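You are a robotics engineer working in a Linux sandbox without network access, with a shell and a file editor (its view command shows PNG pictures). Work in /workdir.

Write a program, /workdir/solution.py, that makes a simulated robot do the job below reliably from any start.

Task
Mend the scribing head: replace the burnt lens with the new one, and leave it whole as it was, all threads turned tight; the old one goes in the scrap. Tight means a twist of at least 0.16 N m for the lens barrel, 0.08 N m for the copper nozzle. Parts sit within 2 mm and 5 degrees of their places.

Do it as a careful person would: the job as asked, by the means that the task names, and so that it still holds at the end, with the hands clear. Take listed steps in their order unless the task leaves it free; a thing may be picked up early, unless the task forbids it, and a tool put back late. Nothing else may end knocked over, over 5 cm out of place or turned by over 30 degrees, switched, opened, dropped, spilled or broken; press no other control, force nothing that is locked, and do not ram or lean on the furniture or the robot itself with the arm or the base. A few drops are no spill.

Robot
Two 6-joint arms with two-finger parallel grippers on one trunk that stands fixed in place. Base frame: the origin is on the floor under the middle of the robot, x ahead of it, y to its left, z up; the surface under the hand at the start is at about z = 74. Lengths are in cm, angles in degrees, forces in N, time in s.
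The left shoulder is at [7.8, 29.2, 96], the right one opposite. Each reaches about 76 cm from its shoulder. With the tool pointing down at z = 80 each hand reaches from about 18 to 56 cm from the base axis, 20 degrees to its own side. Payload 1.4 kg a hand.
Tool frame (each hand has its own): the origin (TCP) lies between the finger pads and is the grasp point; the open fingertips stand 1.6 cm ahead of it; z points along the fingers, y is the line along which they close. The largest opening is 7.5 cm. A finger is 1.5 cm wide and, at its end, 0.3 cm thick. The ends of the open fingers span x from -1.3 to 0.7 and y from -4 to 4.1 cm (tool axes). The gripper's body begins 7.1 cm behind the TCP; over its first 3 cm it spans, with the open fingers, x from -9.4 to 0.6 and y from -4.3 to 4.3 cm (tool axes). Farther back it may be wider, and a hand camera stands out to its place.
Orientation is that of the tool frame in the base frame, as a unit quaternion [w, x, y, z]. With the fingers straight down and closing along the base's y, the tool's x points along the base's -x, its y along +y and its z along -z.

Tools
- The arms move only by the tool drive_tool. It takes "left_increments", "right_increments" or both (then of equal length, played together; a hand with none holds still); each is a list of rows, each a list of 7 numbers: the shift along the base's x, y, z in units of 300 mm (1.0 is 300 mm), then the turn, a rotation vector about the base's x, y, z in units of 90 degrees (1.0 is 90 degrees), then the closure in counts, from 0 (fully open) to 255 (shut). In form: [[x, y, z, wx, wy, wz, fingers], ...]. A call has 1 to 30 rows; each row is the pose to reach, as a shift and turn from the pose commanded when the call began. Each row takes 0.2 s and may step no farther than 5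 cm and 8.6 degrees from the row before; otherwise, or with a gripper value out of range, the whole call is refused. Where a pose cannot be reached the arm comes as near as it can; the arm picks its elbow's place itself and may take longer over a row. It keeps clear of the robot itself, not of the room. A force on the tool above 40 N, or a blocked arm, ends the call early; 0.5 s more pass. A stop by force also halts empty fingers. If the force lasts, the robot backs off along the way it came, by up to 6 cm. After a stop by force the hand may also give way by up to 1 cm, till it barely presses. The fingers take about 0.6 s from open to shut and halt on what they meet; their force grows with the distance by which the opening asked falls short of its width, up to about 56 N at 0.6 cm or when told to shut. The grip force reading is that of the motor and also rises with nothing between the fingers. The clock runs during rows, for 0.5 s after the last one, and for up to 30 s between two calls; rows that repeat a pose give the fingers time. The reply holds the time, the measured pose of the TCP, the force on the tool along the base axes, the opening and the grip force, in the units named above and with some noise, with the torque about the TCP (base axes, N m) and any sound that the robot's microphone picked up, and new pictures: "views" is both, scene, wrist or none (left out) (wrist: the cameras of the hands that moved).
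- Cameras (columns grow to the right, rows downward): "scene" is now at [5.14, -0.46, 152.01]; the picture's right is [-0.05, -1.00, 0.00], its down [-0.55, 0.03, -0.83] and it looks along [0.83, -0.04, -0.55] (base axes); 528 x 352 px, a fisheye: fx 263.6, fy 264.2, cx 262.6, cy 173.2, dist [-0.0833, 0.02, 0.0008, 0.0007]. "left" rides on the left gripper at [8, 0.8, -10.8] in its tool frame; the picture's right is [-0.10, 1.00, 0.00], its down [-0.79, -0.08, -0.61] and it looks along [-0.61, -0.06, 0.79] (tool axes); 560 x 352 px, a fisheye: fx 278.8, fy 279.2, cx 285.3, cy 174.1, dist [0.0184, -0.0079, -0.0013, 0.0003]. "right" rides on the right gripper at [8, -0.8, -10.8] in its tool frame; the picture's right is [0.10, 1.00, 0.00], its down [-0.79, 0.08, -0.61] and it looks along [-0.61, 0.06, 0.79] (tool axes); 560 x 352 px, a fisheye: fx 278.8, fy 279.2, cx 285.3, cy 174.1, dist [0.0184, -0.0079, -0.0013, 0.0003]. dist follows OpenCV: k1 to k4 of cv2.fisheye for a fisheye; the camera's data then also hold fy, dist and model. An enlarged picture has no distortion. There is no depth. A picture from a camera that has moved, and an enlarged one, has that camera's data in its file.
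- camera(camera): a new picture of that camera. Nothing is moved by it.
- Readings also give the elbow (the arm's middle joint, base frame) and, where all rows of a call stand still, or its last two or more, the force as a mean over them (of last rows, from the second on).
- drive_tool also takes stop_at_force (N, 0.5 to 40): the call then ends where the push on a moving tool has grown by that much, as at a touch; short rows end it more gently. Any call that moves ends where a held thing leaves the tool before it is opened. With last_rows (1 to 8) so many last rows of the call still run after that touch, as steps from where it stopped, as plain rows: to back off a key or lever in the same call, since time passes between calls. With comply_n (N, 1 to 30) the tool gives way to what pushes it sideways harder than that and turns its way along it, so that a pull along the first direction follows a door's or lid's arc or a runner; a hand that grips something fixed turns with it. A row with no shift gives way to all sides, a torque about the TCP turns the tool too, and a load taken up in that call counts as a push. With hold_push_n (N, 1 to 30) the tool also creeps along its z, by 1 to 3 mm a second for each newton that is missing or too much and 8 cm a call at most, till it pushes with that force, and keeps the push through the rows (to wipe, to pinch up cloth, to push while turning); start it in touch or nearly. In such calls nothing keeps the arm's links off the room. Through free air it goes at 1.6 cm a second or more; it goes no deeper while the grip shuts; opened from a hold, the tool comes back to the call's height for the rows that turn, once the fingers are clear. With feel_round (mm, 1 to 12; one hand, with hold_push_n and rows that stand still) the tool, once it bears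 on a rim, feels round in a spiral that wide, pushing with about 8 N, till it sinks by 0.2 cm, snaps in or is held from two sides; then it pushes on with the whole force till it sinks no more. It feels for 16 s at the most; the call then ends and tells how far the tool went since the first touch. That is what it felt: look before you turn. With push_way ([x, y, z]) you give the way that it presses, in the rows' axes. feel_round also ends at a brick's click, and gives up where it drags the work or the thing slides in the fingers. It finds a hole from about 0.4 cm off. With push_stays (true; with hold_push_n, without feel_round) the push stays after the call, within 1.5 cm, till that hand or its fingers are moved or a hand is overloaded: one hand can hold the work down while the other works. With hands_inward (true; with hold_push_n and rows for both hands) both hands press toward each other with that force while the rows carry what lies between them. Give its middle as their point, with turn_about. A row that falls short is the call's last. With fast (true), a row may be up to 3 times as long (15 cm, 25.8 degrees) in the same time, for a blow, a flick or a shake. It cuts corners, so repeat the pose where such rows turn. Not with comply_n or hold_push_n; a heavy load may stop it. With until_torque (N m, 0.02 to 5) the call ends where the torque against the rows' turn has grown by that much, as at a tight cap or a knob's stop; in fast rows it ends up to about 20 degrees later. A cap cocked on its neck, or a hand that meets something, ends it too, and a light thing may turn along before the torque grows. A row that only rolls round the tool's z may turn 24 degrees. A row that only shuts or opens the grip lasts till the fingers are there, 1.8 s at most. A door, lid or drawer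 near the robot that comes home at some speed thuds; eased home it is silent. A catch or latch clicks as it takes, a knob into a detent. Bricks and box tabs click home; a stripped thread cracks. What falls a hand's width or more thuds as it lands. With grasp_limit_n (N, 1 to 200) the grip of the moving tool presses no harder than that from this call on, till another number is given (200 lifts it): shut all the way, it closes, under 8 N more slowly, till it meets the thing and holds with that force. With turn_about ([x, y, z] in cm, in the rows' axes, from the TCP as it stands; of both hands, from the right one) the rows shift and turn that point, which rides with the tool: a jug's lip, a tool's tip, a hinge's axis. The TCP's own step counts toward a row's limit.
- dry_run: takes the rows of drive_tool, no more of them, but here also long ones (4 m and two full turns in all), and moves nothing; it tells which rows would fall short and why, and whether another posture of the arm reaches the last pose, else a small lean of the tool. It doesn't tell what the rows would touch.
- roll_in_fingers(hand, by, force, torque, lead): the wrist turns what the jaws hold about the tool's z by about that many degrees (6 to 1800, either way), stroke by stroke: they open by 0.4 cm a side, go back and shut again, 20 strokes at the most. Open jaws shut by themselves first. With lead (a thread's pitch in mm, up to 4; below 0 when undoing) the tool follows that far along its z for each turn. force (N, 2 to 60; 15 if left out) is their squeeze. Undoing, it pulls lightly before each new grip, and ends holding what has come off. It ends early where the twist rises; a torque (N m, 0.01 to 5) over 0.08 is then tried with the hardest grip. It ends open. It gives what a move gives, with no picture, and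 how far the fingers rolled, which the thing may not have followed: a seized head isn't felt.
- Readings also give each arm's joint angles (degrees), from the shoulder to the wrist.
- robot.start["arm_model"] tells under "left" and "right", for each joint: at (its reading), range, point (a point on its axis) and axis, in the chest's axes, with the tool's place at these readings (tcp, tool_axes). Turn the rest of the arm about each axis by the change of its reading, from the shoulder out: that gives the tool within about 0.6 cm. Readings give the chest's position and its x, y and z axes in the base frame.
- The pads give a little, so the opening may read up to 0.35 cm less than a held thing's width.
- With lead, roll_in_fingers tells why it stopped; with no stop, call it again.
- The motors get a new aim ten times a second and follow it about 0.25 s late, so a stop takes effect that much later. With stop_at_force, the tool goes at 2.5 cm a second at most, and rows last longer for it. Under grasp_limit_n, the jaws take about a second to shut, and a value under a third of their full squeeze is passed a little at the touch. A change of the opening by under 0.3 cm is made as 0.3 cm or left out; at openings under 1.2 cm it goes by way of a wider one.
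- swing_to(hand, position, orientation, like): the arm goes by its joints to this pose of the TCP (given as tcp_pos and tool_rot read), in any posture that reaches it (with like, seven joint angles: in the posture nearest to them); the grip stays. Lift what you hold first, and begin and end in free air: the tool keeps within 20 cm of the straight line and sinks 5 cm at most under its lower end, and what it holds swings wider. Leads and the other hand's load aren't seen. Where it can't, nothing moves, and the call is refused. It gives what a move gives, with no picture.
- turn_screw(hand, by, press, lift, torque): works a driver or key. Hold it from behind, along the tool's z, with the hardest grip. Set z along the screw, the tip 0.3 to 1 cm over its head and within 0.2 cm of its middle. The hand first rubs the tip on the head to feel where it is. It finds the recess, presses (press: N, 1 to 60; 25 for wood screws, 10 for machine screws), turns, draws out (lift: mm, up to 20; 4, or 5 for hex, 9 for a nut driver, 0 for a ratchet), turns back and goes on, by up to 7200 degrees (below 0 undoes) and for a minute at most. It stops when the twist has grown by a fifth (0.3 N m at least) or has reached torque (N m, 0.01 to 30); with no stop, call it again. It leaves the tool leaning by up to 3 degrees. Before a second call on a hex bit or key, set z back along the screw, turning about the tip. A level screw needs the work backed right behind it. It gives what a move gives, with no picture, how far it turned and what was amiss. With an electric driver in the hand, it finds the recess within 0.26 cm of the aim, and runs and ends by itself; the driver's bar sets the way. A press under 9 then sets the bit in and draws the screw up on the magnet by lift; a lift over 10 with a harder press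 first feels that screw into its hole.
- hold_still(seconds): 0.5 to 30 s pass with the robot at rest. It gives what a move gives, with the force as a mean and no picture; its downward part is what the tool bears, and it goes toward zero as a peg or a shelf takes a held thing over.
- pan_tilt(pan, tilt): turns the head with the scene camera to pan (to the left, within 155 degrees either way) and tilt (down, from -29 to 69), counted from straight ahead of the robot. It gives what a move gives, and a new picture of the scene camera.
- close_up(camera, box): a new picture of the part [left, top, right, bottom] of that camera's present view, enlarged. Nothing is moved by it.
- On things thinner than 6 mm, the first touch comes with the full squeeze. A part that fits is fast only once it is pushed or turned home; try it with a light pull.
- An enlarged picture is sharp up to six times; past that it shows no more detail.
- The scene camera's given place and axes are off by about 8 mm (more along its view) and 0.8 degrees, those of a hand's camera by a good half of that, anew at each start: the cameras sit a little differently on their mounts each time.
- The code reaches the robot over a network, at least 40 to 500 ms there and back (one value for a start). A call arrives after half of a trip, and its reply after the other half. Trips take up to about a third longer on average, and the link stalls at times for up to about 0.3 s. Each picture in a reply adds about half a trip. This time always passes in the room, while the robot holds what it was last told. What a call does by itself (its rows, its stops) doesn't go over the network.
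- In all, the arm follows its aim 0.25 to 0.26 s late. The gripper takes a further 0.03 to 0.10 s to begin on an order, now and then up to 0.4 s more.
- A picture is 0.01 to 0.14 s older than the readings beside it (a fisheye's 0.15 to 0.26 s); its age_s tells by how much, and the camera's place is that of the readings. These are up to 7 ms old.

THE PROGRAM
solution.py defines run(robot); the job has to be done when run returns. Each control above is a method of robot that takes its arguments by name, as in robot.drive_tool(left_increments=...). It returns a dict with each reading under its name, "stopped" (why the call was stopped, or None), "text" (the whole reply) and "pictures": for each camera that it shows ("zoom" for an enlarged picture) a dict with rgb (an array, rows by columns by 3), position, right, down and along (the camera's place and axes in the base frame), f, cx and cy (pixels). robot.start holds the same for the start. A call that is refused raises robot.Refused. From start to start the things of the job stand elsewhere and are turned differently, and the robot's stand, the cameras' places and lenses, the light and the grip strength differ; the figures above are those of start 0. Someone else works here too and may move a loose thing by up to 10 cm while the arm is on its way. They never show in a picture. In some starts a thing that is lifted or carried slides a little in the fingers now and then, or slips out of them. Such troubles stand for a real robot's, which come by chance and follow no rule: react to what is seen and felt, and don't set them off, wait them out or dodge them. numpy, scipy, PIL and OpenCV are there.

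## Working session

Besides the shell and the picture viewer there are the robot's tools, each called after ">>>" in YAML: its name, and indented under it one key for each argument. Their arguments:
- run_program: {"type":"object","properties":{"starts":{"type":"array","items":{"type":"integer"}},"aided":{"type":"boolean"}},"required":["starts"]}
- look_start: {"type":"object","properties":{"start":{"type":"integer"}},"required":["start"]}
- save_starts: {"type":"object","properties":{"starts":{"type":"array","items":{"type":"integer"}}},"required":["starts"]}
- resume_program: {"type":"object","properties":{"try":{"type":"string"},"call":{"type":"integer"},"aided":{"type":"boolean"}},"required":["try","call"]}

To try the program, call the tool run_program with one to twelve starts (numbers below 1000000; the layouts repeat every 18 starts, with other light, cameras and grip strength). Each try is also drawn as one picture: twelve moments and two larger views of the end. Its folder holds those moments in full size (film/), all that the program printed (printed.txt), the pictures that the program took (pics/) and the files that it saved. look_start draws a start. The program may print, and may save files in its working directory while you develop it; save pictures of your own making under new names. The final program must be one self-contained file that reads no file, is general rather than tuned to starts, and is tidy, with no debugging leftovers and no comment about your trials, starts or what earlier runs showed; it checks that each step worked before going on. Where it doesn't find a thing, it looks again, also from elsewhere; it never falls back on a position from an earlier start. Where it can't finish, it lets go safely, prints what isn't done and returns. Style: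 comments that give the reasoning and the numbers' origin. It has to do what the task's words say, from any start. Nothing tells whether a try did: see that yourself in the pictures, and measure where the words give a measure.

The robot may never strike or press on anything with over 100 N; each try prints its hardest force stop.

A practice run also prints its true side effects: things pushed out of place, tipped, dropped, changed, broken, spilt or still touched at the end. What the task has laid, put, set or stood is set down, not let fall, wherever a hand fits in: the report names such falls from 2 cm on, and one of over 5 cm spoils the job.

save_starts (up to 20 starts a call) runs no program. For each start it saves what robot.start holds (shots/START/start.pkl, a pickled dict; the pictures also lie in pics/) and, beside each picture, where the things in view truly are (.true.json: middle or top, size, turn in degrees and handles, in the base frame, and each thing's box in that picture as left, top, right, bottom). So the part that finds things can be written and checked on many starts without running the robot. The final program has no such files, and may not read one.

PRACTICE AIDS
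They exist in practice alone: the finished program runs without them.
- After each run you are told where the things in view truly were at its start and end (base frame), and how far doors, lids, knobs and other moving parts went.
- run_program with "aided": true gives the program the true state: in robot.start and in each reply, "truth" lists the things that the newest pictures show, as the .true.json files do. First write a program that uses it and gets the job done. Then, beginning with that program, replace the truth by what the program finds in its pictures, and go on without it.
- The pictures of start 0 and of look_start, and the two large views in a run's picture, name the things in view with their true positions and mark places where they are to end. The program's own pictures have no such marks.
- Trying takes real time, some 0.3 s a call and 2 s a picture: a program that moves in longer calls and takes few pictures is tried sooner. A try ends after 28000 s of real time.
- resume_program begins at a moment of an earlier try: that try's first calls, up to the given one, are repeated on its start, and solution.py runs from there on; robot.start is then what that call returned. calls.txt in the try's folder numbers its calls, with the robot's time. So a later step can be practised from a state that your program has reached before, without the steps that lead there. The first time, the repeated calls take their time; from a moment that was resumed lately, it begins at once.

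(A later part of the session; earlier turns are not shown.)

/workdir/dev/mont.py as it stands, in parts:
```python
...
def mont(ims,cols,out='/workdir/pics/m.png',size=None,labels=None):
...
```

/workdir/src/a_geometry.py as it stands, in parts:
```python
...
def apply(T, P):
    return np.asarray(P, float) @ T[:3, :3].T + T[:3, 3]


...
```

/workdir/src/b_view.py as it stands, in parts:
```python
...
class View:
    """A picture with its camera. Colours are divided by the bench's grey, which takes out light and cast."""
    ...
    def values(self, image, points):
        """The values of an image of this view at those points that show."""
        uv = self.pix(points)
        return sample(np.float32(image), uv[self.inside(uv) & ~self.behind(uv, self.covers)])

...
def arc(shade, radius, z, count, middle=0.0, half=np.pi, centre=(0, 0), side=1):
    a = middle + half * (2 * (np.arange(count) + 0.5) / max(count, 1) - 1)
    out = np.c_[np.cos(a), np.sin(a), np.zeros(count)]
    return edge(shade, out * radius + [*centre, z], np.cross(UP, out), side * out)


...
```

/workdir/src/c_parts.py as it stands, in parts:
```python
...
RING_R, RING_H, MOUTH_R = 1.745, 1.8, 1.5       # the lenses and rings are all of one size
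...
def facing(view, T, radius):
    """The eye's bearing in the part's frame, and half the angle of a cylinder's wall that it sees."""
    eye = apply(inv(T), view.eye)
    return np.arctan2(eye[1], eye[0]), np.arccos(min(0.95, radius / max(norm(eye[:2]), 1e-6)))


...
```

```bash
cd /workdir; cat src/i_wrench.py src/j_job.py; cat dev/trace.py dev/r1.py dev/dbg.py dev/tools.py dev/fits.py dev/mk.sh dev/mont.py dev/mock.py
```

```text
# ---------------------------------------------------------------- threads

class Wrench:
    """The fingers round a thread of the head, turning it in strokes: `sense` is 1 to undo it, -1 to do it up.
    The head stands loose, so the hand presses it down: each newton lets it withstand 0.05 N m more."""

    def __init__(self, handler, thread, sense):
        self.handler, self.thread, self.sense = handler, thread, sense
        self.arm, self.head = handler.arm, handler.head
        self.ends = None        # the headings at which a stroke begins and ends
        self.middle = None      # one between them, at which the hand can back off
        self.stiffness = None   # N per cm, of the arm when it presses down here
        self.hold, self.heading = handler.reach_for(self.head, thread.height, thread.width, self.choose)

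    def choose(self):
        """The lean that allows the longest stroke, and the heading at which to come down."""
        head, height = self.head, self.thread.height
        planner, best = self.handler.planner(self.thread.width + 1.6, but=[head]), None
        for lean in (15, 24, 32, 6):
            hold = holding(height, lean)
            headings, costs = planner.costs(head.T, hold)
            labels, count = ndimage.label(costs < 3)
            hovers = planner.costs(head.T, hold, self.handler.standoff(head, height))[1] < 3
            for label in range(1, count + 1):
                run, starts = headings[labels == label][::self.sense], headings[(labels == label) & hovers][::self.sense]
                if len(starts) and (best is None or len(run) > best[0] + 3):
                    best, self.ends, self.middle = (len(run), lean, starts[0]), run[[0, -1]], starts[len(starts) // 2]
        if best is None:
            raise Trouble("the head is out of reach")
        return best[1:]

    @property
    def room(self):
        """Degrees left in this stroke."""
        return self.sense * (self.ends[1] - self.heading)

    def turn(self, heading, press=0.0, step=15, **options):
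        """Turn the hand about the head's axis, pressing with so many newtons."""
        axis, start = lifted(self.head.T, -press / (self.stiffness or 20)), self.heading
        headings = np.linspace(start, heading, int(np.ceil(abs(heading - start) / step)) + 1)
        stopped = self.arm.follow([held_at(axis, self.hold, each) for each in headings], fast=step > 8, **options)
        self.heading = self.ends.mean() + wrap(heading_of(self.arm.T) - self.ends.mean()) if stopped else heading
        return stopped

    def stroke(self, angle, press, step=15, **options):
        """Turn the thread on by this angle, or as far as the stroke goes."""
        start = self.heading
        self.turn(np.clip(start + self.sense * angle, *sorted(self.ends)), press, step, **options)
        self.thread.undone += self.heading - start

    def grip(self):
        if not self.arm.squeeze(56, self.thread.width):
            raise Trouble(f"the fingers did not shut on the {self.thread.name}")
        if self.stiffness is None:
            self.turn(self.heading, 12, rest=2)
            self.stiffness = np.clip(20 * self.arm.force[2] / 12, 10, 30)

    def release(self, heading):
        """Open, turn to this heading and centre the fingers anew. What the head has turned along, the thread has not."""
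        head = self.head
        self.arm.open_to(self.thread.width + 1.6)
        self.turn(heading, step=20)
        view, yaw = self.handler.look(head), yaw_of(head.T)
        if not (self.handler.fit(view, head, 0.8, yaws=range(-15, 16, 5)) or self.handler.fit(view, head, 1.5, yaws=range(-90, 90, 5))):
            raise Trouble("the head can't be seen between the fingers")
        dragged = wrap(yaw_of(head.T) - yaw, 180)
        head.dragged += dragged
        self.thread.undone -= dragged
        self.arm.settle(held_at(head.T, self.hold, heading), 0.13)

    def twist(self, press):
        """Turn on in steps till the wrist twice reads the thread's torque; whether it does within this stroke."""
        torque = self.thread.torque
        self.turn(self.heading, press, rest=2)
        start = self.heading
        while self.room > 1:
            # The wrist winds up by 0.15 N m a degree, and a thread draws tight over some 15 degrees.
            loose = self.arm.moment[2] < 0.4 * torque and abs(self.heading - start) > 4
            self.stroke(7 if loose else torque / 0.3, press, 8)
            if self.arm.moment[2] > torque:
                self.turn(self.heading, press, rest=0)
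                if self.arm.moment[2] > torque:
                    return True
        return False

    def leave(self):
        self.handler.let_go(self.head, self.thread.height, self.thread.width)


# ---------------------------------------------------------------- the job

class Job(Handler):
    def __init__(self, robot):
        super().__init__(robot)
        self.burnt, self.new = Lens("burnt lens", True), Lens("new lens", False)
        self.rings, self.barrel = [Pile("pile of rings", ["white", "red", "blue"])], Barrel("barrel")
        self.head, self.tray = Head("head", [self.burnt, *self.rings, self.barrel]), Tray("scrap tray")
        self.things = [self.head, self.tray, self.new]

    def survey(self):
        for self.arm in self.arms:
            self.stand_back()
        self.overview = View(self.robot.pan_tilt(pan=0, tilt=62)["pictures"]["scene"])
        first, second = itertools.tee(self.scene_views())
        if self.scan(first, [self.head], FROM_AFAR):
            raise Trouble("the head is nowhere to be seen")
        self.bench = Bench(self.overview, self.head)
        missing = self.scan(second, [self.tray, self.new], FROM_AFAR)
        self.arm = min(self.arms, key=lambda arm: arm.distance(self.head.T[:3, 3]))
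        self.calibrate(self.head)
        for thing in missing:
            self.seek(thing)

    def wrench(self, thread, sense):
        self.use(min(self.arms, key=lambda arm: arm.distance(self.head.T[:3, 3]) - 6 * (arm is self.arm)))
        return Wrench(self, thread, sense)

    def unscrew(self):
        """Breaking the thread loose takes 0.25 N m, turning it on 0.05."""
        thread = self.head.threads[0]
        wrench = self.wrench(thread, 1)
        for _ in range(20):
            wrench.grip()
            if thread.undone < 20:
                wrench.stroke(30, 18, 5)
            wrench.stroke(THREAD + 70 - thread.undone, 8)
            wrench.release(wrench.ends[0] if thread.undone < THREAD + 50 else wrench.middle)
            if wrench.heading == wrench.middle and thread.undone > THREAD + 30:
                return wrench.leave()
        raise Trouble("the barrel does not come loose")

    def tighten(self, thread):
        """Run a thread down by count, and feel for its seat over the last 50 degrees."""
        wrench = self.wrench(thread, -1)
        for _ in range(20):
            wrench.grip()
            if thread.undone > 51:
                wrench.stroke(thread.undone - 50, 8, until_torque=0.35)
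            thread.tried = wrench.room > 1 and wrench.twist(15 if thread.width > 3 else 8)
            wrench.release(wrench.middle if thread.tried else wrench.ends[0])
            if thread.tried and abs(self.head.dragged) > 12:
                # The whole head is turned back as it stood, with its weight off the bench, and tried again.
                wrench.grip()
                wrench.stroke(self.head.dragged, -3, 5)
                wrench.release(wrench.middle)
            elif thread.tried:
                return wrench.leave()
            elif thread.undone < -720:
                break
        raise Trouble(f"the {thread.name} does not come tight")

    def next_step(self):
        head, wanted = self.head, [self.new, *self.rings, self.barrel]
        if head.parts != wanted[:len(head.parts)]:
            top = head.parts[-1]
            if top is self.barrel and head.threads[0].undone < THREAD:
                return [self.unscrew]
            return [self.carry, top, self.tray if top is self.burnt else self.arm]
        if self.burnt.floor == BENCH:
            return [self.carry, self.burnt, self.tray]
        if head.parts != wanted:
            head.threads[0].undone = THREAD
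            return [self.carry, wanted[len(head.parts)], head]
        for thread in head.threads:
            if not thread.tried:
                return [self.tighten, thread]
        return [None]

    def recover(self, trouble):
        arm = self.arm
        if not isinstance(trouble, Slipped):
            raise trouble
        part = arm.load
        part.T, part.floor = standing((arm.T @ part.hold)[:2, 3]), BENCH
        arm.open_to(OPEN)
        self.things.append(part)
        if arm.T[2, 3] < 90:
            arm.move(lifted(arm.aim, 90 - arm.T[2, 3]), 3)
        self.seek(part)

    def work(self):
        self.survey()
        for _ in range(20):
            step, *arguments = self.next_step()
            if step is None:
                break
            try:
                step(*arguments)
            except Trouble as trouble:
                self.recover(trouble)
        self.stand_back()


# ---- development tracing
import functools, traceback, sys
DBG=open('dbg.txt','w',buffering=1); DEPTH=[0]; SPY=[None]
def say(*a): print(f'{len(LOG)-1:4d}'+' '*(1+DEPTH[0]),*a,file=DBG)
def _nm(a): return ' '.join(x.name for x in a if hasattr(x,'name'))
def _wrap(cls,name,after=None,quiet=False):
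    f=getattr(cls,name)
    def g(self,*a,**k):
        if not quiet: say(name,_nm(a),'t',SPY[0].last.get('clock')); DEPTH[0]+=1
        try: r=f(self,*a,**k)
        except Trouble as e:
            if not quiet: say('!!',e)
            raise
        finally:
            if not quiet: DEPTH[0]-=1
        if after: after(self,r,*a,**k)
        return r
    setattr(cls,name,g)
def _truth(job,*a,**k):
    say('  TRUE','; '.join(f"{n} {t['centre']} y{t['yaw']:.0f} t{t['tilt']}" for n,t in SPY[0].truth.items() if 'centre' in t and any(w in n for w in('head','lens','ring','window')) and 'coaster' not in n))
_refine=refine; LASTFIT=[None]
def refine(*a,**k):
    LASTFIT[0]=_refine(*a,**k); return LASTFIT[0]
_fit=Workplace.fit; FITS=[]
def fit(self,view,thing,reach,*a,**k):
    T0=thing.T; r=_fit(self,view,thing,reach,*a,**k); f=LASTFIT[0]
    v=self.shaded(view,thing)
    say('fit',thing.name,f'{f.share:.2f}','d',gap(f.T,T0),'at',f.T[:3,3],*(('walls',thing.walls(v,f.T),thing.genuine(v,f.T)) if isinstance(thing,Pile) else ()))
    FITS.append((len(LOG)-1,thing.name,f.share,v.T,thing.visible(v,f.T),f.T,T0,v.covers,[p.name for p in getattr(thing,'parts',[])],getattr(thing,'rim',0)))
    return r
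Workplace.fit=fit
def _sent(arm,r,rows,**k):
    if r or 'short' in arm.reply['text'] or 'sound' in arm.reply['text'] or 'heard' in arm.reply['text']: say('TEXT',[l for l in arm.reply['text'].split('\n') if l and not l.startswith(('left_','right_','chest','head pan','clock','left joints','right joints'))])
_wrap(Arm,'send',_sent,True)
def _followed(arm,r,poses,**k):
    if norm(gap(arm.read,arm.command)[:3])>0.3 or abs(arm.force[2])>3.5 or abs(arm.moment[2])>0.12 or k.get('rest',1)>1 or r: say('lag',gap(arm.read,arm.command),'F',arm.force,'M',arm.moment[2],'hd',round(heading_of(arm.T),1),'z',arm.T[2,3].round(2))
_wrap(Arm,'follow',_followed,True)
_wrap(Arm,'squeeze',lambda arm,r,*a:say('squeeze',a,r,arm.opening),True)
_wrap(Arm,'find_fingers',lambda arm,r:say('fingers',r,arm.mount_error),True)
_wrap(Arm,'learn',lambda arm,r,v,f,s:say('learn',f'{f.share:.2f}',s,'pred',gap(r,f.T),'at',r[:3,3],'trust',arm.trust),True)
_wrap(Planner,'route',lambda p,r,goal,step:say('route',len(r),'to',goal[:3,3],'hd',round(heading_of(goal)),'lean',round(angle_between(goal[:3,2],-UP)),'clear',p.clearance(r).min().round(1)),True)
_wrap(Wrench,'release',lambda w,r,h:say('release: undone',round(w.thread.undone),'dragged',round(w.head.dragged),'k',w.stiffness),True)
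_wrap(Wrench,'twist',lambda w,r,h:say('twist',r,'undone',round(w.thread.undone)),True)
_wrap(Job,'came_alone',lambda j,r,p:say('alone',r),True)
_wrap(Job,'off_seat',lambda j,r,p:say('off',r and r[0],r and round(r[1],1)),True)
_wrap(Workplace,'scan',lambda j,r,v,things,s:say('scan',[(t.name,None if t in r else t.T[:3,3].round(1).tolist()) for t in things]),True)
for _n in 'survey calibrate seek pick set_down put_on unscrew tighten recover'.split():
    if hasattr(Job,_n): _wrap(Job,_n,None if _n in('seek','calibrate','pick') else _truth)
_recover=Job.recover
def recover(self,trouble):
    print('TROUBLE',len(LOG)-1,trouble)
    if isinstance(trouble,Slipped):
        self.arm.glance(); self.robot.camera(camera='scene'); _truth(self); say('hand at',self.arm.T[:3,3])
    return _recover(self,trouble)
Job.recover=recover
def traced(robot,main,**k):
    robot=SPY[0]=Spy(robot,**k)
    try: main(robot)
    except Exception: 
        print('FAILED',traceback.format_exc().strip().split('\n')[-1][-150:]); say(' < '.join(f'{f.name}:{f.lineno}' for f in traceback.extract_tb(sys.exc_info()[2])[::-1] if f.name!='g'),sys.exc_info()[1])
    finally: save(); pickle.dump(FITS,open('fits.pkl','wb'))
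def run(robot):
    traced(robot,lambda robot:Job(robot).work())
# ---- development only
import pickle, time
np.set_printoptions(suppress=True, linewidth=200, precision=2)
LOG=[]
class Spy:
    def __init__(s, robot, run=None, upto=0):
        import glob
        s._old=pickle.load(open(glob.glob(f'/workdir/runs/{run:03d}_*/log.pkl')[0],'rb'))[:upto+1] if run else []
        s._r=robot; s.start=s._old[0][2] if run else robot.start; s.Refused=robot.Refused; s.last=s.start; s.truth={}
        s._note('start',{},s.start)
    def _note(s,n,k,r):
        LOG.append((n,k,r)); s.last=r
        for t in r.get('truth',[]) or []: s.truth[t['name']]=t
    def __getattr__(s,n):
        f=getattr(s._r,n)
        def call(**k):
            if len(LOG)<len(s._old):
                assert s._old[len(LOG)][0]==n,(len(LOG),n,s._old[len(LOG)][0])
                r=s._old[len(LOG)][2]
            else: r=f(**k)
            s._note(n,k,r); return r
        return call
def save(): pickle.dump(LOG,open('log.pkl','wb'))
def show(arm,tag=''):
    r=arm.reply
    extra=[l for l in r['text'].split('\n') if l and not l.startswith(('left','right','chest','head pan','clock'))]
    print(f"[{len(LOG)-1}] {tag} t {r['clock']} T {arm.T[:3,3]} hd {heading_of(arm.T):.1f} lag {gap(arm.read,arm.command)} F {arm.force} M {arm.moment} open {arm.opening} g {r[arm.side+'_grip_force']} stop {r['stopped']} {extra or ''}")
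def tr(robot,*names):
    for k,t in robot.truth.items():
        if any(n in k for n in names) and 'centre' in t: print('     TRUE',k,t['centre'],t['size'],'yaw',t['yaw'],'tilt',t['tilt'],t['foot_top_z'])
import sys,pickle,glob,json
sys.path.insert(0,'/workdir/dev')
from mont import mont
for _f in sorted(glob.glob('/workdir/src/[a-y]_*.py')): exec(compile(open(_f).read(),_f,'exec'))
np.set_printoptions(suppress=True,linewidth=170,precision=2)
class Fake:
    def __init__(s,start): s.start=start
def draw(view,edges=None,solids=(),im=None,gamma=0.8):
    if im is None: im=(255*np.clip(view.image/1.9,0,1)**gamma).astype(np.uint8).copy()
    for so in solids: cv2.polylines(im,[cv2.convexHull(np.clip(view.pix(so),-3000,3000).astype(np.int32))],True,(255,255,0),1)
    if edges is not None and len(edges):
        uv,n,off,found=find_edges(view,edges,2.5)
        for u,o,f in zip(uv,off,found): cv2.circle(im,tuple(np.round(u).astype(int)),1,(0,255,0) if f and abs(o)<1.5 else (255,0,255),-1)
    return im
def truths(n):
    d={}
    for c in ['scene','right','left']:
        for t in json.load(open(f'/workdir/shots/{n%18}/pics/000_{c}.true.json'))['things']: d[t['name']]=t
    return d
def replay(run):
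    L=pickle.load(open(glob.glob(f'/workdir/runs/{run:03d}_*/log.pkl')[0],'rb')); return L
def survey_log(lay):
    n=lay+18
    return pickle.load(open(sorted(glob.glob(f'/workdir/runs/01[34]_start{n}/log.pkl'))[-1],'rb'))
def all_truth(L):
    d={}
    for _,_,r in L:
        for t in r.get('truth',[]) or []: d[t['name']]=t
    return d
# usage: fits.py run start idx|name... : draws the fitted outlines
import sys; sys.path.insert(0,'/workdir/dev')
from tools import *
d=glob.glob(f'/workdir/runs/{int(sys.argv[1]):03d}_start{sys.argv[2]}')[0]
L=pickle.load(open(d+'/log.pkl','rb')); F=pickle.load(open(d+'/fits.pkl','rb'))
want=[int(a) for a in sys.argv[3:]]; ims=[]
for i in want:
    pic=list(L[i][2]['pictures'].values())[0]; im=None
    for f in F:
        if f[0]==i:
            v=View(pic); v.T=f[3]; im=draw(v,f[4],f[7] if im is None else (),im)
    if im is None: im=draw(View(pic))
    im=cv2.resize(im,(int(500*im.shape[1]/im.shape[0]),500),interpolation=cv2.INTER_AREA)
    cv2.putText(im,f'{i} '+' '.join(f'{f[1][:5]} {f[2]:.2f}' for f in F if f[0]==i),(4,16),0,0.5,(255,255,0),1); ims.append(im)
rows=[np.hstack(ims[i:i+3]) for i in range(0,len(ims),3)]; w=max(r.shape[1] for r in rows)
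cv2.imwrite('/workdir/pics/m.png',np.vstack([np.pad(r,((0,0),(0,w-r.shape[1]),(0,0))) for r in rows])[...,::-1])
#!/bin/bash
# usage: mk.sh experiment.py
cd /workdir; cat src/[a-y]_*.py dev/dbg.py "$@" > solution.py; python3 -c "import ast;ast.parse(open('/workdir/solution.py').read())"
import sys
from PIL import Image, ImageDraw
def mont(ims,cols,out='/workdir/pics/m.png',size=None,labels=None):
    import numpy as np
    ims=[Image.open(i) if isinstance(i,str) else (Image.fromarray(i) if isinstance(i,np.ndarray) else i) for i in ims]
    if size: ims=[i.resize((size,int(i.height*size/i.width)),Image.LANCZOS) for i in ims]
    w=max(i.width for i in ims);h=max(i.height for i in ims)
    W=Image.new('RGB',(w*cols,h*((len(ims)+cols-1)//cols)))
    for k,i in enumerate(ims):
        W.paste(i,((k%cols)*w,(k//cols)*h))
        if labels: ImageDraw.Draw(W).text(((k%cols)*w+3,(k//cols)*h+3),str(labels[k]),fill=(255,255,0))
    W.save(out)
if __name__=='__main__':
    fs=sys.argv[3:]
    mont(fs,int(sys.argv[1]),size=int(sys.argv[2]) or None,labels=[f.split('/')[-1][:-4] for f in fs])
from tools import *
import time, os
CACHE='/workdir/dev/bench.pkl'
class MockRobot:
    class Refused(Exception): pass
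    def __init__(s,start): s.start=start; s.rows=0; s.calls=0
def mock_send(arm,rows,**o):
    arm.robot.rows+=len(rows); arm.robot.calls+=1
    stopped=None
    arm.read=arm.command=rows[-1]; arm.angles=arm.solve([rows[-1]])[0][0]
    arm.opening=arm.load.width if arm.load else OPEN*(1-arm.closure/255); arm.moment=np.array([0,0,1.0]); arm.force=np.array([0,0,9.0]); return stopped
def mock_squeeze(arm,force,width): arm.closure=int(255*(1-width/OPEN)); arm.opening=width; return True
Arm.send=mock_send; Arm.squeeze=mock_squeeze; Arm.find_fingers=lambda s:True; Arm.learn=lambda s,v,f,st:f.T
Arm.glance=lambda s:None
import tools
tools.refine=lambda v,o,T,*a,**k:Fit(T,1.0)
Head.guess=lambda s,v,T,*a:T
class MJob(Job):
    def look(s,*t,**k):
        s.robot.looks=getattr(s.robot,'looks',0)+1
        if s.arm.load: s.arm.load.T=s.arm.T@s.arm.load.hold
    def fit(s,view,thing,*a,**k): return True
    def scene_views(s): return iter([])
    def scan(s,views,things,slack):
        for t in things: t.T=s.true[t.name]
        return []
    def came_alone(s,part): s.look(); return True
    def off_seat(s,part): s.look(); return np.zeros(3),0.0
    def travel(s,goal):
        a=s.arm; t0=time.time(); p=s.planner(a.opening,load=a.load); r=p.route(goal,2.0 if a.load else 3.0)
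        s.trace.append(f"{(a.load.name[:3] if a.load else '')}({goal[0,3]:.0f},{goal[1,3]:.0f},{goal[2,3]:.0f} h{wrap(heading_of(goal)-a.bearing(goal[:3,3])):.0f} l{np.degrees(np.arcsin(goal[2,0])):.0f} n{len(r)}"+(f" {time.time()-t0:.1f}s" if time.time()-t0>1 else '')+")")
        a.follow(r)
def setup(lay,move=None):
    L=survey_log(lay); t=all_truth(L); r=MockRobot(L[0][2])
    r.pan_tilt=lambda **k:[x for n,_,x in L if n=='pan_tilt'][0]
    j=MJob(r); r.job=j; j.trace=[]
    j.true={k:standing(t[n]['centre'],t[n]['yaw']) for k,n in (('head','scribing head'),('new lens','lens'),('scrap tray','scrap tray'))}
    return j
if __name__=='__main__':
    import traceback
    for lay in map(int,sys.argv[2:]):
        j=setup(lay); t0=time.time()
        try: j.work(); res='ok'
        except Trouble as e: res='TROUBLE '+str(e)+' '+' < '.join(f.name for f in traceback.extract_tb(e.__traceback__)[::-1])
        print(lay,j.arm.side,res,f'{time.time()-t0:.0f}s rows {j.robot.rows} calls {j.robot.calls} looks {j.robot.looks}',' '.join(j.trace) if sys.argv[1]=='v' or res!='ok' else '',flush=True)
```

```bash
cd /workdir; ls runs | tail -20; grep -n -A200 "unscrew" runs/018_start36/dbg.txt | grep -E "release|lag|TRUE" | head -70 | cut -c1-170
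```

```text
014_start33
014_start34
014_start35
015_start18
016_start18
016_start2
016_start22
016_start23
017_start18
017_start2
017_start22
017_start23
018_start36
018_start37
018_start39
018_start40
018_start42
018_start44
018_start45
018_start48
20-  22   lag [-0.02  0.06  0.48  0.1   0.06  0.08] F [ 4.82 -2.04  8.25] M -0.04 hd -113.9 z 83.51
21-  23   lag [-0.17  0.13  0.99  0.24  0.21  0.02] F [-0.6  0.7 16. ] M -0.06 hd -84.0 z 83.31
22-  24   lag [-0.   -0.01  0.52 -0.14 -0.11 -0.42] F [ 5.6 -3.4  8.8] M -0.03 hd 53.6 z 83.57
24-  28   release: undone 168 dragged 0 k 13.75
26-  30   lag [ 0.12 -0.08  0.56 -0.39 -0.8  -0.87] F [ 2.6 -3.6  8.7] M -0.04 hd 53.2 z 83.62
28-  34   release: undone 339 dragged 5 k 13.75
30-  36   lag [ 0.06 -0.1   0.55 -0.23 -0.44 -0.82] F [-2.2  1.   5.4] M 0.0 hd 53.2 z 83.59
32-  40   release: undone 510 dragged 10 k 13.75
34-  42   lag [ 0.21 -0.11  0.54 -0.2  -0.75 -0.7 ] F [-1.9  0.5  5.2] M 0.0 hd 53.3 z 83.64
36-  46   release: undone 680 dragged 16 k 13.75
38-  48   lag [-0.02 -0.1   0.56 -0.48 -0.1  -0.7 ] F [ 1.9 -2.4  9.4] M -0.05 hd 53.3 z 83.6
40-  52   release: undone 855 dragged 17 k 13.75
42-  54   lag [ 0.28 -0.17  0.52 -0.2  -0.86 -0.59] F [-3.5  2.1  5.9] M -0.07 hd 53.4 z 83.53
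44-  58   release: undone 1022 dragged 26 k 13.75
46-  60   lag [-0.11 -0.12  0.48 -0.26 -0.25 -0.7 ] F [ 1.5 -0.4  8.7] M -0.04 hd 5.0 z 83.52
48-  64   release: undone 1148 dragged 28 k 13.75
49-  66    TRUE scribing head [48.4, 2.4, 76.6] y-24 t0; lens [47.2, -7.5, 74.9] y-57 t0; lens barrel [48.4, 2.4, 83.0] y37 t0
55-  73   lag [-0.16 -0.02 -0.36 -0.15  0.36 -0.12] F [-0.4  0.5 -3.3] M -0.02 hd -33.3 z 84.38
62-  79   lag [-0.17  0.07  0.22  0.08  0.46 -0.18] F [ 0.28 -0.6   6.67] M -0.01 hd -31.7 z 79.12
64-  82    TRUE scribing head [48.4, 2.4, 76.6] y-24 t0; lens [47.2, -7.5, 74.9] y-57 t0; lens barrel [38.1, 10.6, 78.4] y39 t0; spacer ring [48.4, 2.5, 81.1] y-24 t0; co
```

```bash
cd /workdir; for s in 36 37 39 40 42 44 45 48; do echo == $s; grep -B6 -A1 "alone False" runs/018_start$s/dbg.txt | cut -c1-190; done
```

```text
== 36
  82  pick pile of rings t None
  83   route 5 to [46.12  3.62 88.77] hd -33 lean 15 clear 2.3
  85   fit head 0.96 d [-0.05 -0.03 -0.03 -0.12  0.   -0.14] at [47.56  2.58 73.98]
  87   fit head 0.88 d [-0.02 -0.05 -0.01  0.1   0.12  0.02] at [47.54  2.52 73.97]
  88   squeeze (15, 3.49) True 3.4
  90   fit pile of rings 0.87 d [ 0.1  -0.01  0.16 -0.13  0.24  0.  ] at [47.74  2.53 81.15] walls [0.99 1.   1.  ] True
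  90   alone False
  92   !! the pile of rings did not come off by itself
== 37
  75   route 5 to [31.01 -6.9  88.79] hd 43 lean 15 clear 2.4
  77   fit head 0.91 d [ 0.1  -0.11 -0.02  0.17 -0.43 -0.02] at [32.44 -5.74 74.02]
  79   fit head 0.83 d [-0.05  0.1  -0.06 -0.17  0.06 -0.04] at [32.39 -5.64 73.96]
  80   squeeze (15, 3.49) True 3.45
  81   lag [-0.06  0.02 -0.3   0.04  0.12  0.12] F [ 0.7 -0.3 -1.6] M -0.01 hd 42.9 z 83.49
  82   fit pile of rings 0.91 d [-0.08 -0.    0.08 -0.19  0.53 -0.  ] at [32.29 -5.76 81.17] walls [0. 1. 1.] False
  82   alone False
  84   !! the pile of rings did not come off by itself
== 39
  83  pick pile of rings t None
  84   route 5 to [45.76 -8.66 88.8 ] hd 28 lean 15 clear 2.3
  86   fit head 0.94 d [-0.06 -0.06  0.    0.06 -0.03  0.02] at [47.3  -7.85 74.04]
  88   fit head 0.93 d [ 0.05  0.03  0.01 -0.01 -0.01 -0.03] at [47.35 -7.82 74.05]
  90   squeeze (15, 3.49) True 3.37
  92   fit pile of rings 0.98 d [ 0.01  0.04  0.01 -0.05  0.12 -0.  ] at [47.26 -7.83 81.12] walls [0.89 1.   1.  ] True
  92   alone False
  94   !! the pile of rings did not come off by itself
== 40
  77  pick pile of rings t None
  78   route 6 to [ 24.78 -19.33  88.78] hd 4 lean 15 clear 2.1
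  80   fit head 0.95 d [ 0.03  0.    0.03  0.1  -0.3   0.1 ] at [ 26.65 -19.22  74.05]
  82   fit head 0.88 d [ 0.01  0.01 -0.09 -0.03  0.08 -0.07] at [ 26.66 -19.21  73.96]
  84   squeeze (15, 3.49) True 3.46
  86   fit pile of rings 0.86 d [-0.08  0.02  0.05 -0.23  1.01  0.  ] at [ 26.52 -19.29  81.16] walls [1. 1. 1.] True
  86   alone False
  88   !! the pile of rings did not come off by itself
== 42
  78  pick pile of rings t None
  79   route 4 to [45.59  4.82 88.81] hd -33 lean 15 clear 2.4
  81   fit head 0.92 d [-0.05 -0.08 -0.02 -0.06 -0.43 -0.1 ] at [47.06  3.71 74.03]
  83   fit head 0.91 d [ 0.08  0.02 -0.08  0.1   0.18  0.1 ] at [47.14  3.73 73.95]
  85   squeeze (15, 3.49) True 3.42
  87   fit pile of rings 0.99 d [-0.06 -0.07  0.15 -0.04  0.45  0.  ] at [47.07  3.73 81.09] walls [1. 1. 1.] True
  87   alone False
  89   !! the pile of rings did not come off by itself
== 44
  76  pick pile of rings t None
  77   route 5 to [45.5  -8.07 88.79] hd 29 lean 15 clear 2.1
  79   fit head 0.96 d [-0.03  0.01 -0.06  0.15 -0.27  0.04] at [47.07 -7.19 73.98]
  81   fit head 0.94 d [ 0.01  0.06  0.05 -0.01  0.04  0.  ] at [47.07 -7.13 74.03]
  83   squeeze (15, 3.49) True 3.46
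  85   fit pile of rings 0.97 d [ 0.02 -0.04  0.04 -0.21  0.01 -0.  ] at [47.01 -7.22 81.04] walls [0.56 1.   1.  ] True
  85   alone False
  86   lag [-0.11 -0.09  0.31  0.04  0.23 -0.1 ] F [0.9 1.  4.3] M 0.02 hd 28.9 z 83.1
== 45
  73  pick pile of rings t None
  74   route 5 to [ 46.18 -10.92  88.82] hd 25 lean 15 clear 2.2
  76   fit head 0.92 d [-0.01 -0.01  0.05  0.08 -0.33  0.  ] at [ 47.85 -10.15  74.11]
  78   fit head 0.89 d [-0.01  0.15 -0.08  0.01  0.09  0.1 ] at [ 47.84 -10.    74.03]
  80   squeeze (15, 3.49) True 3.44
  82   fit pile of rings 0.94 d [-0.11  0.02  0.07 -0.4   0.56  0.  ] at [47.65 -9.99 81.08] walls [0.88 1.   1.  ] True
  82   alone False
  84   !! the pile of rings did not come off by itself
== 48
  79  pick pile of rings t None
  80   route 5 to [ 42.21 -10.99  88.81] hd 28 lean 15 clear 2.4
  82   fit head 0.96 d [-0.01 -0.08 -0.02  0.07 -0.11  0.03] at [ 43.8  -10.2   74.03]
  84   fit head 0.89 d [ 0.03  0.11 -0.03  0.08  0.05 -0.01] at [ 43.84 -10.09  74.  ]
  87   squeeze (15, 3.49) True 3.39
  89   fit pile of rings 0.94 d [ 0.03  0.02  0.06 -0.29  0.39  0.  ] at [ 43.87 -10.02  81.15] walls [1. 1. 1.] True
  89   alone False
  91   !! the pile of rings did not come off by itself
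```

```bash
cd /workdir; python3 - <<'E'
import sys; sys.path.insert(0,'dev')
from tools import *
ims=[];lab=[]
for s,i in ((44,81),(44,85),(37,82),(36,90),(40,86),(48,89)):
    L=pickle.load(open(f'runs/018_start{s}/log.pkl','rb'))
    ims.append(L[i][2]['pictures']['zoom']['rgb']);lab.append(f'{s} {i}')
    print(s,i,[(t['name'][:8],t['centre'],t['tilt']) for t in L[i][2]['truth'] if any(k in t['name'] for k in ('burnt','spacer','gas','head'))])
mont(ims,3,size=500,labels=lab)
E
tail -12 runs/018_start44/dbg.txt | cut -c1-200
```

```text
44 81 [('scribing', [48.3, -7.2, 76.6], 0), ('spacer r', [48.2, -7.2, 81.1], 0), ('gas ring', [48.2, -7.2, 83.9], 0), ('burnt le', [48.2, -7.2, 79.7], 0)]
44 85 [('scribing', [48.3, -7.2, 76.6], 0), ('spacer r', [48.2, -7.2, 81.8], 0), ('gas ring', [48.1, -7.2, 84.6], 0), ('burnt le', [48.1, -7.3, 79.9], 10)]
37 82 [('scribing', [33.2, -6.2, 76.6], 0), ('spacer r', [33.1, -6.3, 82.0], 0), ('gas ring', [33.2, -6.3, 84.8], 0), ('burnt le', [33.2, -6.2, 79.7], 0)]
36 90 [('scribing', [48.4, 2.4, 76.6], 0), ('spacer r', [48.5, 2.4, 82.0], 0), ('gas ring', [48.5, 2.4, 84.8], 0), ('burnt le', [48.4, 2.5, 79.7], 0)]
40 86 [('scribing', [26.6, -18.7, 76.6], 0), ('spacer r', [26.5, -18.8, 82.0], 0), ('gas ring', [26.5, -18.8, 84.8], 0), ('burnt le', [26.6, -18.7, 79.7], 0)]
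48 89 [('scribing', [45.1, -9.9, 76.6], 0), ('spacer r', [45.2, -9.9, 82.0], 0), ('gas ring', [45.2, -9.9, 84.8], 0), ('burnt le', [45.1, -9.9, 79.7], 0)]
  76  pick pile of rings t None
  77   route 5 to [45.5  -8.07 88.79] hd 29 lean 15 clear 2.1
  79   fit head 0.96 d [-0.03  0.01 -0.06  0.15 -0.27  0.04] at [47.07 -7.19 73.98]
  81   fit head 0.94 d [ 0.01  0.06  0.05 -0.01  0.04  0.  ] at [47.07 -7.13 74.03]
  83   squeeze (15, 3.49) True 3.46
  85   fit pile of rings 0.97 d [ 0.02 -0.04  0.04 -0.21  0.01 -0.  ] at [47.01 -7.22 81.04] walls [0.56 1.   1.  ] True
  85   alone False
  86   lag [-0.11 -0.09  0.31  0.04  0.23 -0.1 ] F [0.9 1.  4.3] M 0.02 hd 28.9 z 83.1
  87   !! the pile of rings did not come off by itself
  87  recover  t 163.7
  87   !! the pile of rings did not come off by itself
  87  pick:1354 < carry:1467 < work:1661 < recover:1645 < recover:1750 < work:1663 < <lambda>:1759 < traced:1754 the pile of rings did not come off by itself
```

View /workdir/pics/m.png

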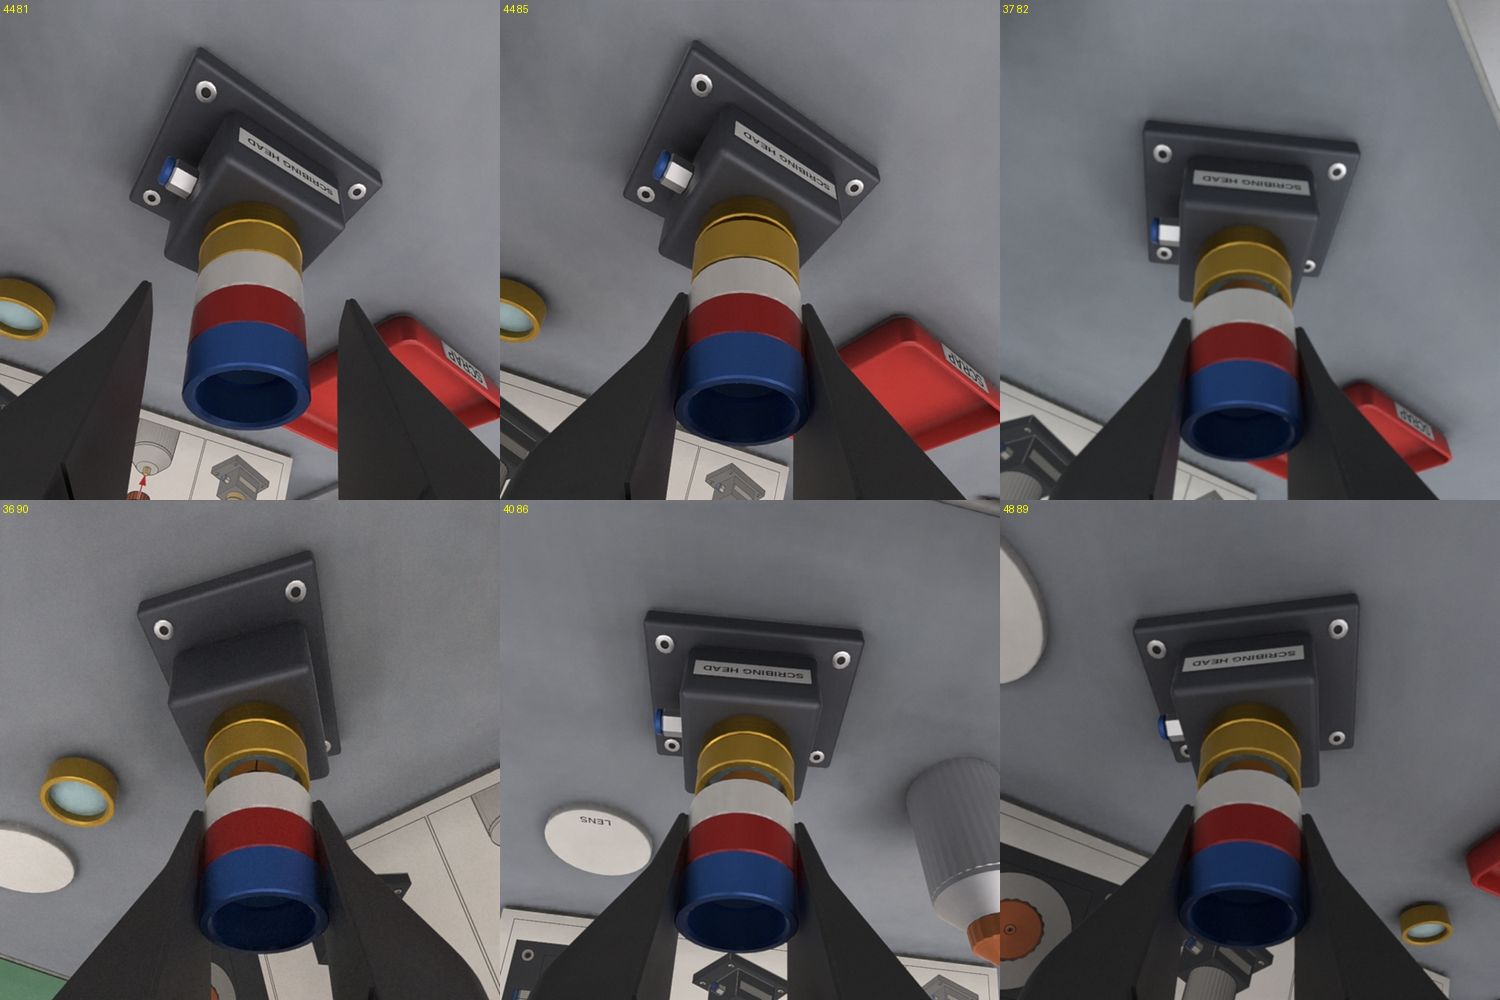

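```bash
cd /workdir; cp -r src src_v2; python3 - <<'E'
import sys; sys.path.insert(0,'dev')
from tools import *
for d in sorted(glob.glob('runs/01[678]_*')):
    L=pickle.load(open(d+'/log.pkl','rb')); F=pickle.load(open(d+'/fits.pkl','rb'))
    out=[]
    for f in F:
        if f[1].startswith('pile') and f[2]>0.7:
            v=View(list(L[f[0]][2]['pictures'].values())[0]); v.T=f[3]; v.covers=f[7]
            b,_=facing(v,f[5],RING_R)
            wall=apply(f[5],np.vstack([arc('dark',RING_R,z,9,b,0.7)[:,:3] for z in (0.8,1.1,1.4)]))
            c=np.median(np.stack([v.values(v.image[...,k],wall) for k in range(3)],1),axis=0)
            out.append(c)
    if out: out=np.array(out); print(d[5:],len(out),'min',out[out.mean(1).argmin()],'max',out[out.mean(1).argmax()],'warm',((out[:,0]-out[:,2])/out.mean(1)).min().round(2))
E
```

```text
017_start18 12 min [1.13 1.09 1.03] max [1.35 1.29 1.2 ] warm 0.09
017_start2 9 min [1.05 1.02 0.96] max [1.32 1.28 1.2 ] warm 0.08
017_start22 9 min [1.08 1.04 0.98] max [1.31 1.23 1.19] warm 0.09
017_start23 11 min [1.07 1.03 0.98] max [1.3  1.24 1.18] warm 0.09
018_start36 1 min [1.33 1.27 1.2 ] max [1.33 1.27 1.2 ] warm 0.1
018_start37 1 min [1.18 1.14 1.06] max [1.18 1.14 1.06] warm 0.1
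018_start39 1 min [1.27 1.23 1.15] max [1.27 1.23 1.15] warm 0.1
018_start40 1 min [1.3  1.26 1.18] max [1.3  1.26 1.18] warm 0.1
018_start42 1 min [1.3  1.22 1.18] max [1.3  1.22 1.18] warm 0.1
018_start44 1 min [1.2  1.17 1.1 ] max [1.2  1.17 1.1 ] warm 0.09
018_start45 1 min [1.26 1.2  1.13] max [1.26 1.2  1.13] warm 0.11
018_start48 1 min [1.28 1.24 1.16] max [1.28 1.24 1.16] warm 0.09
```

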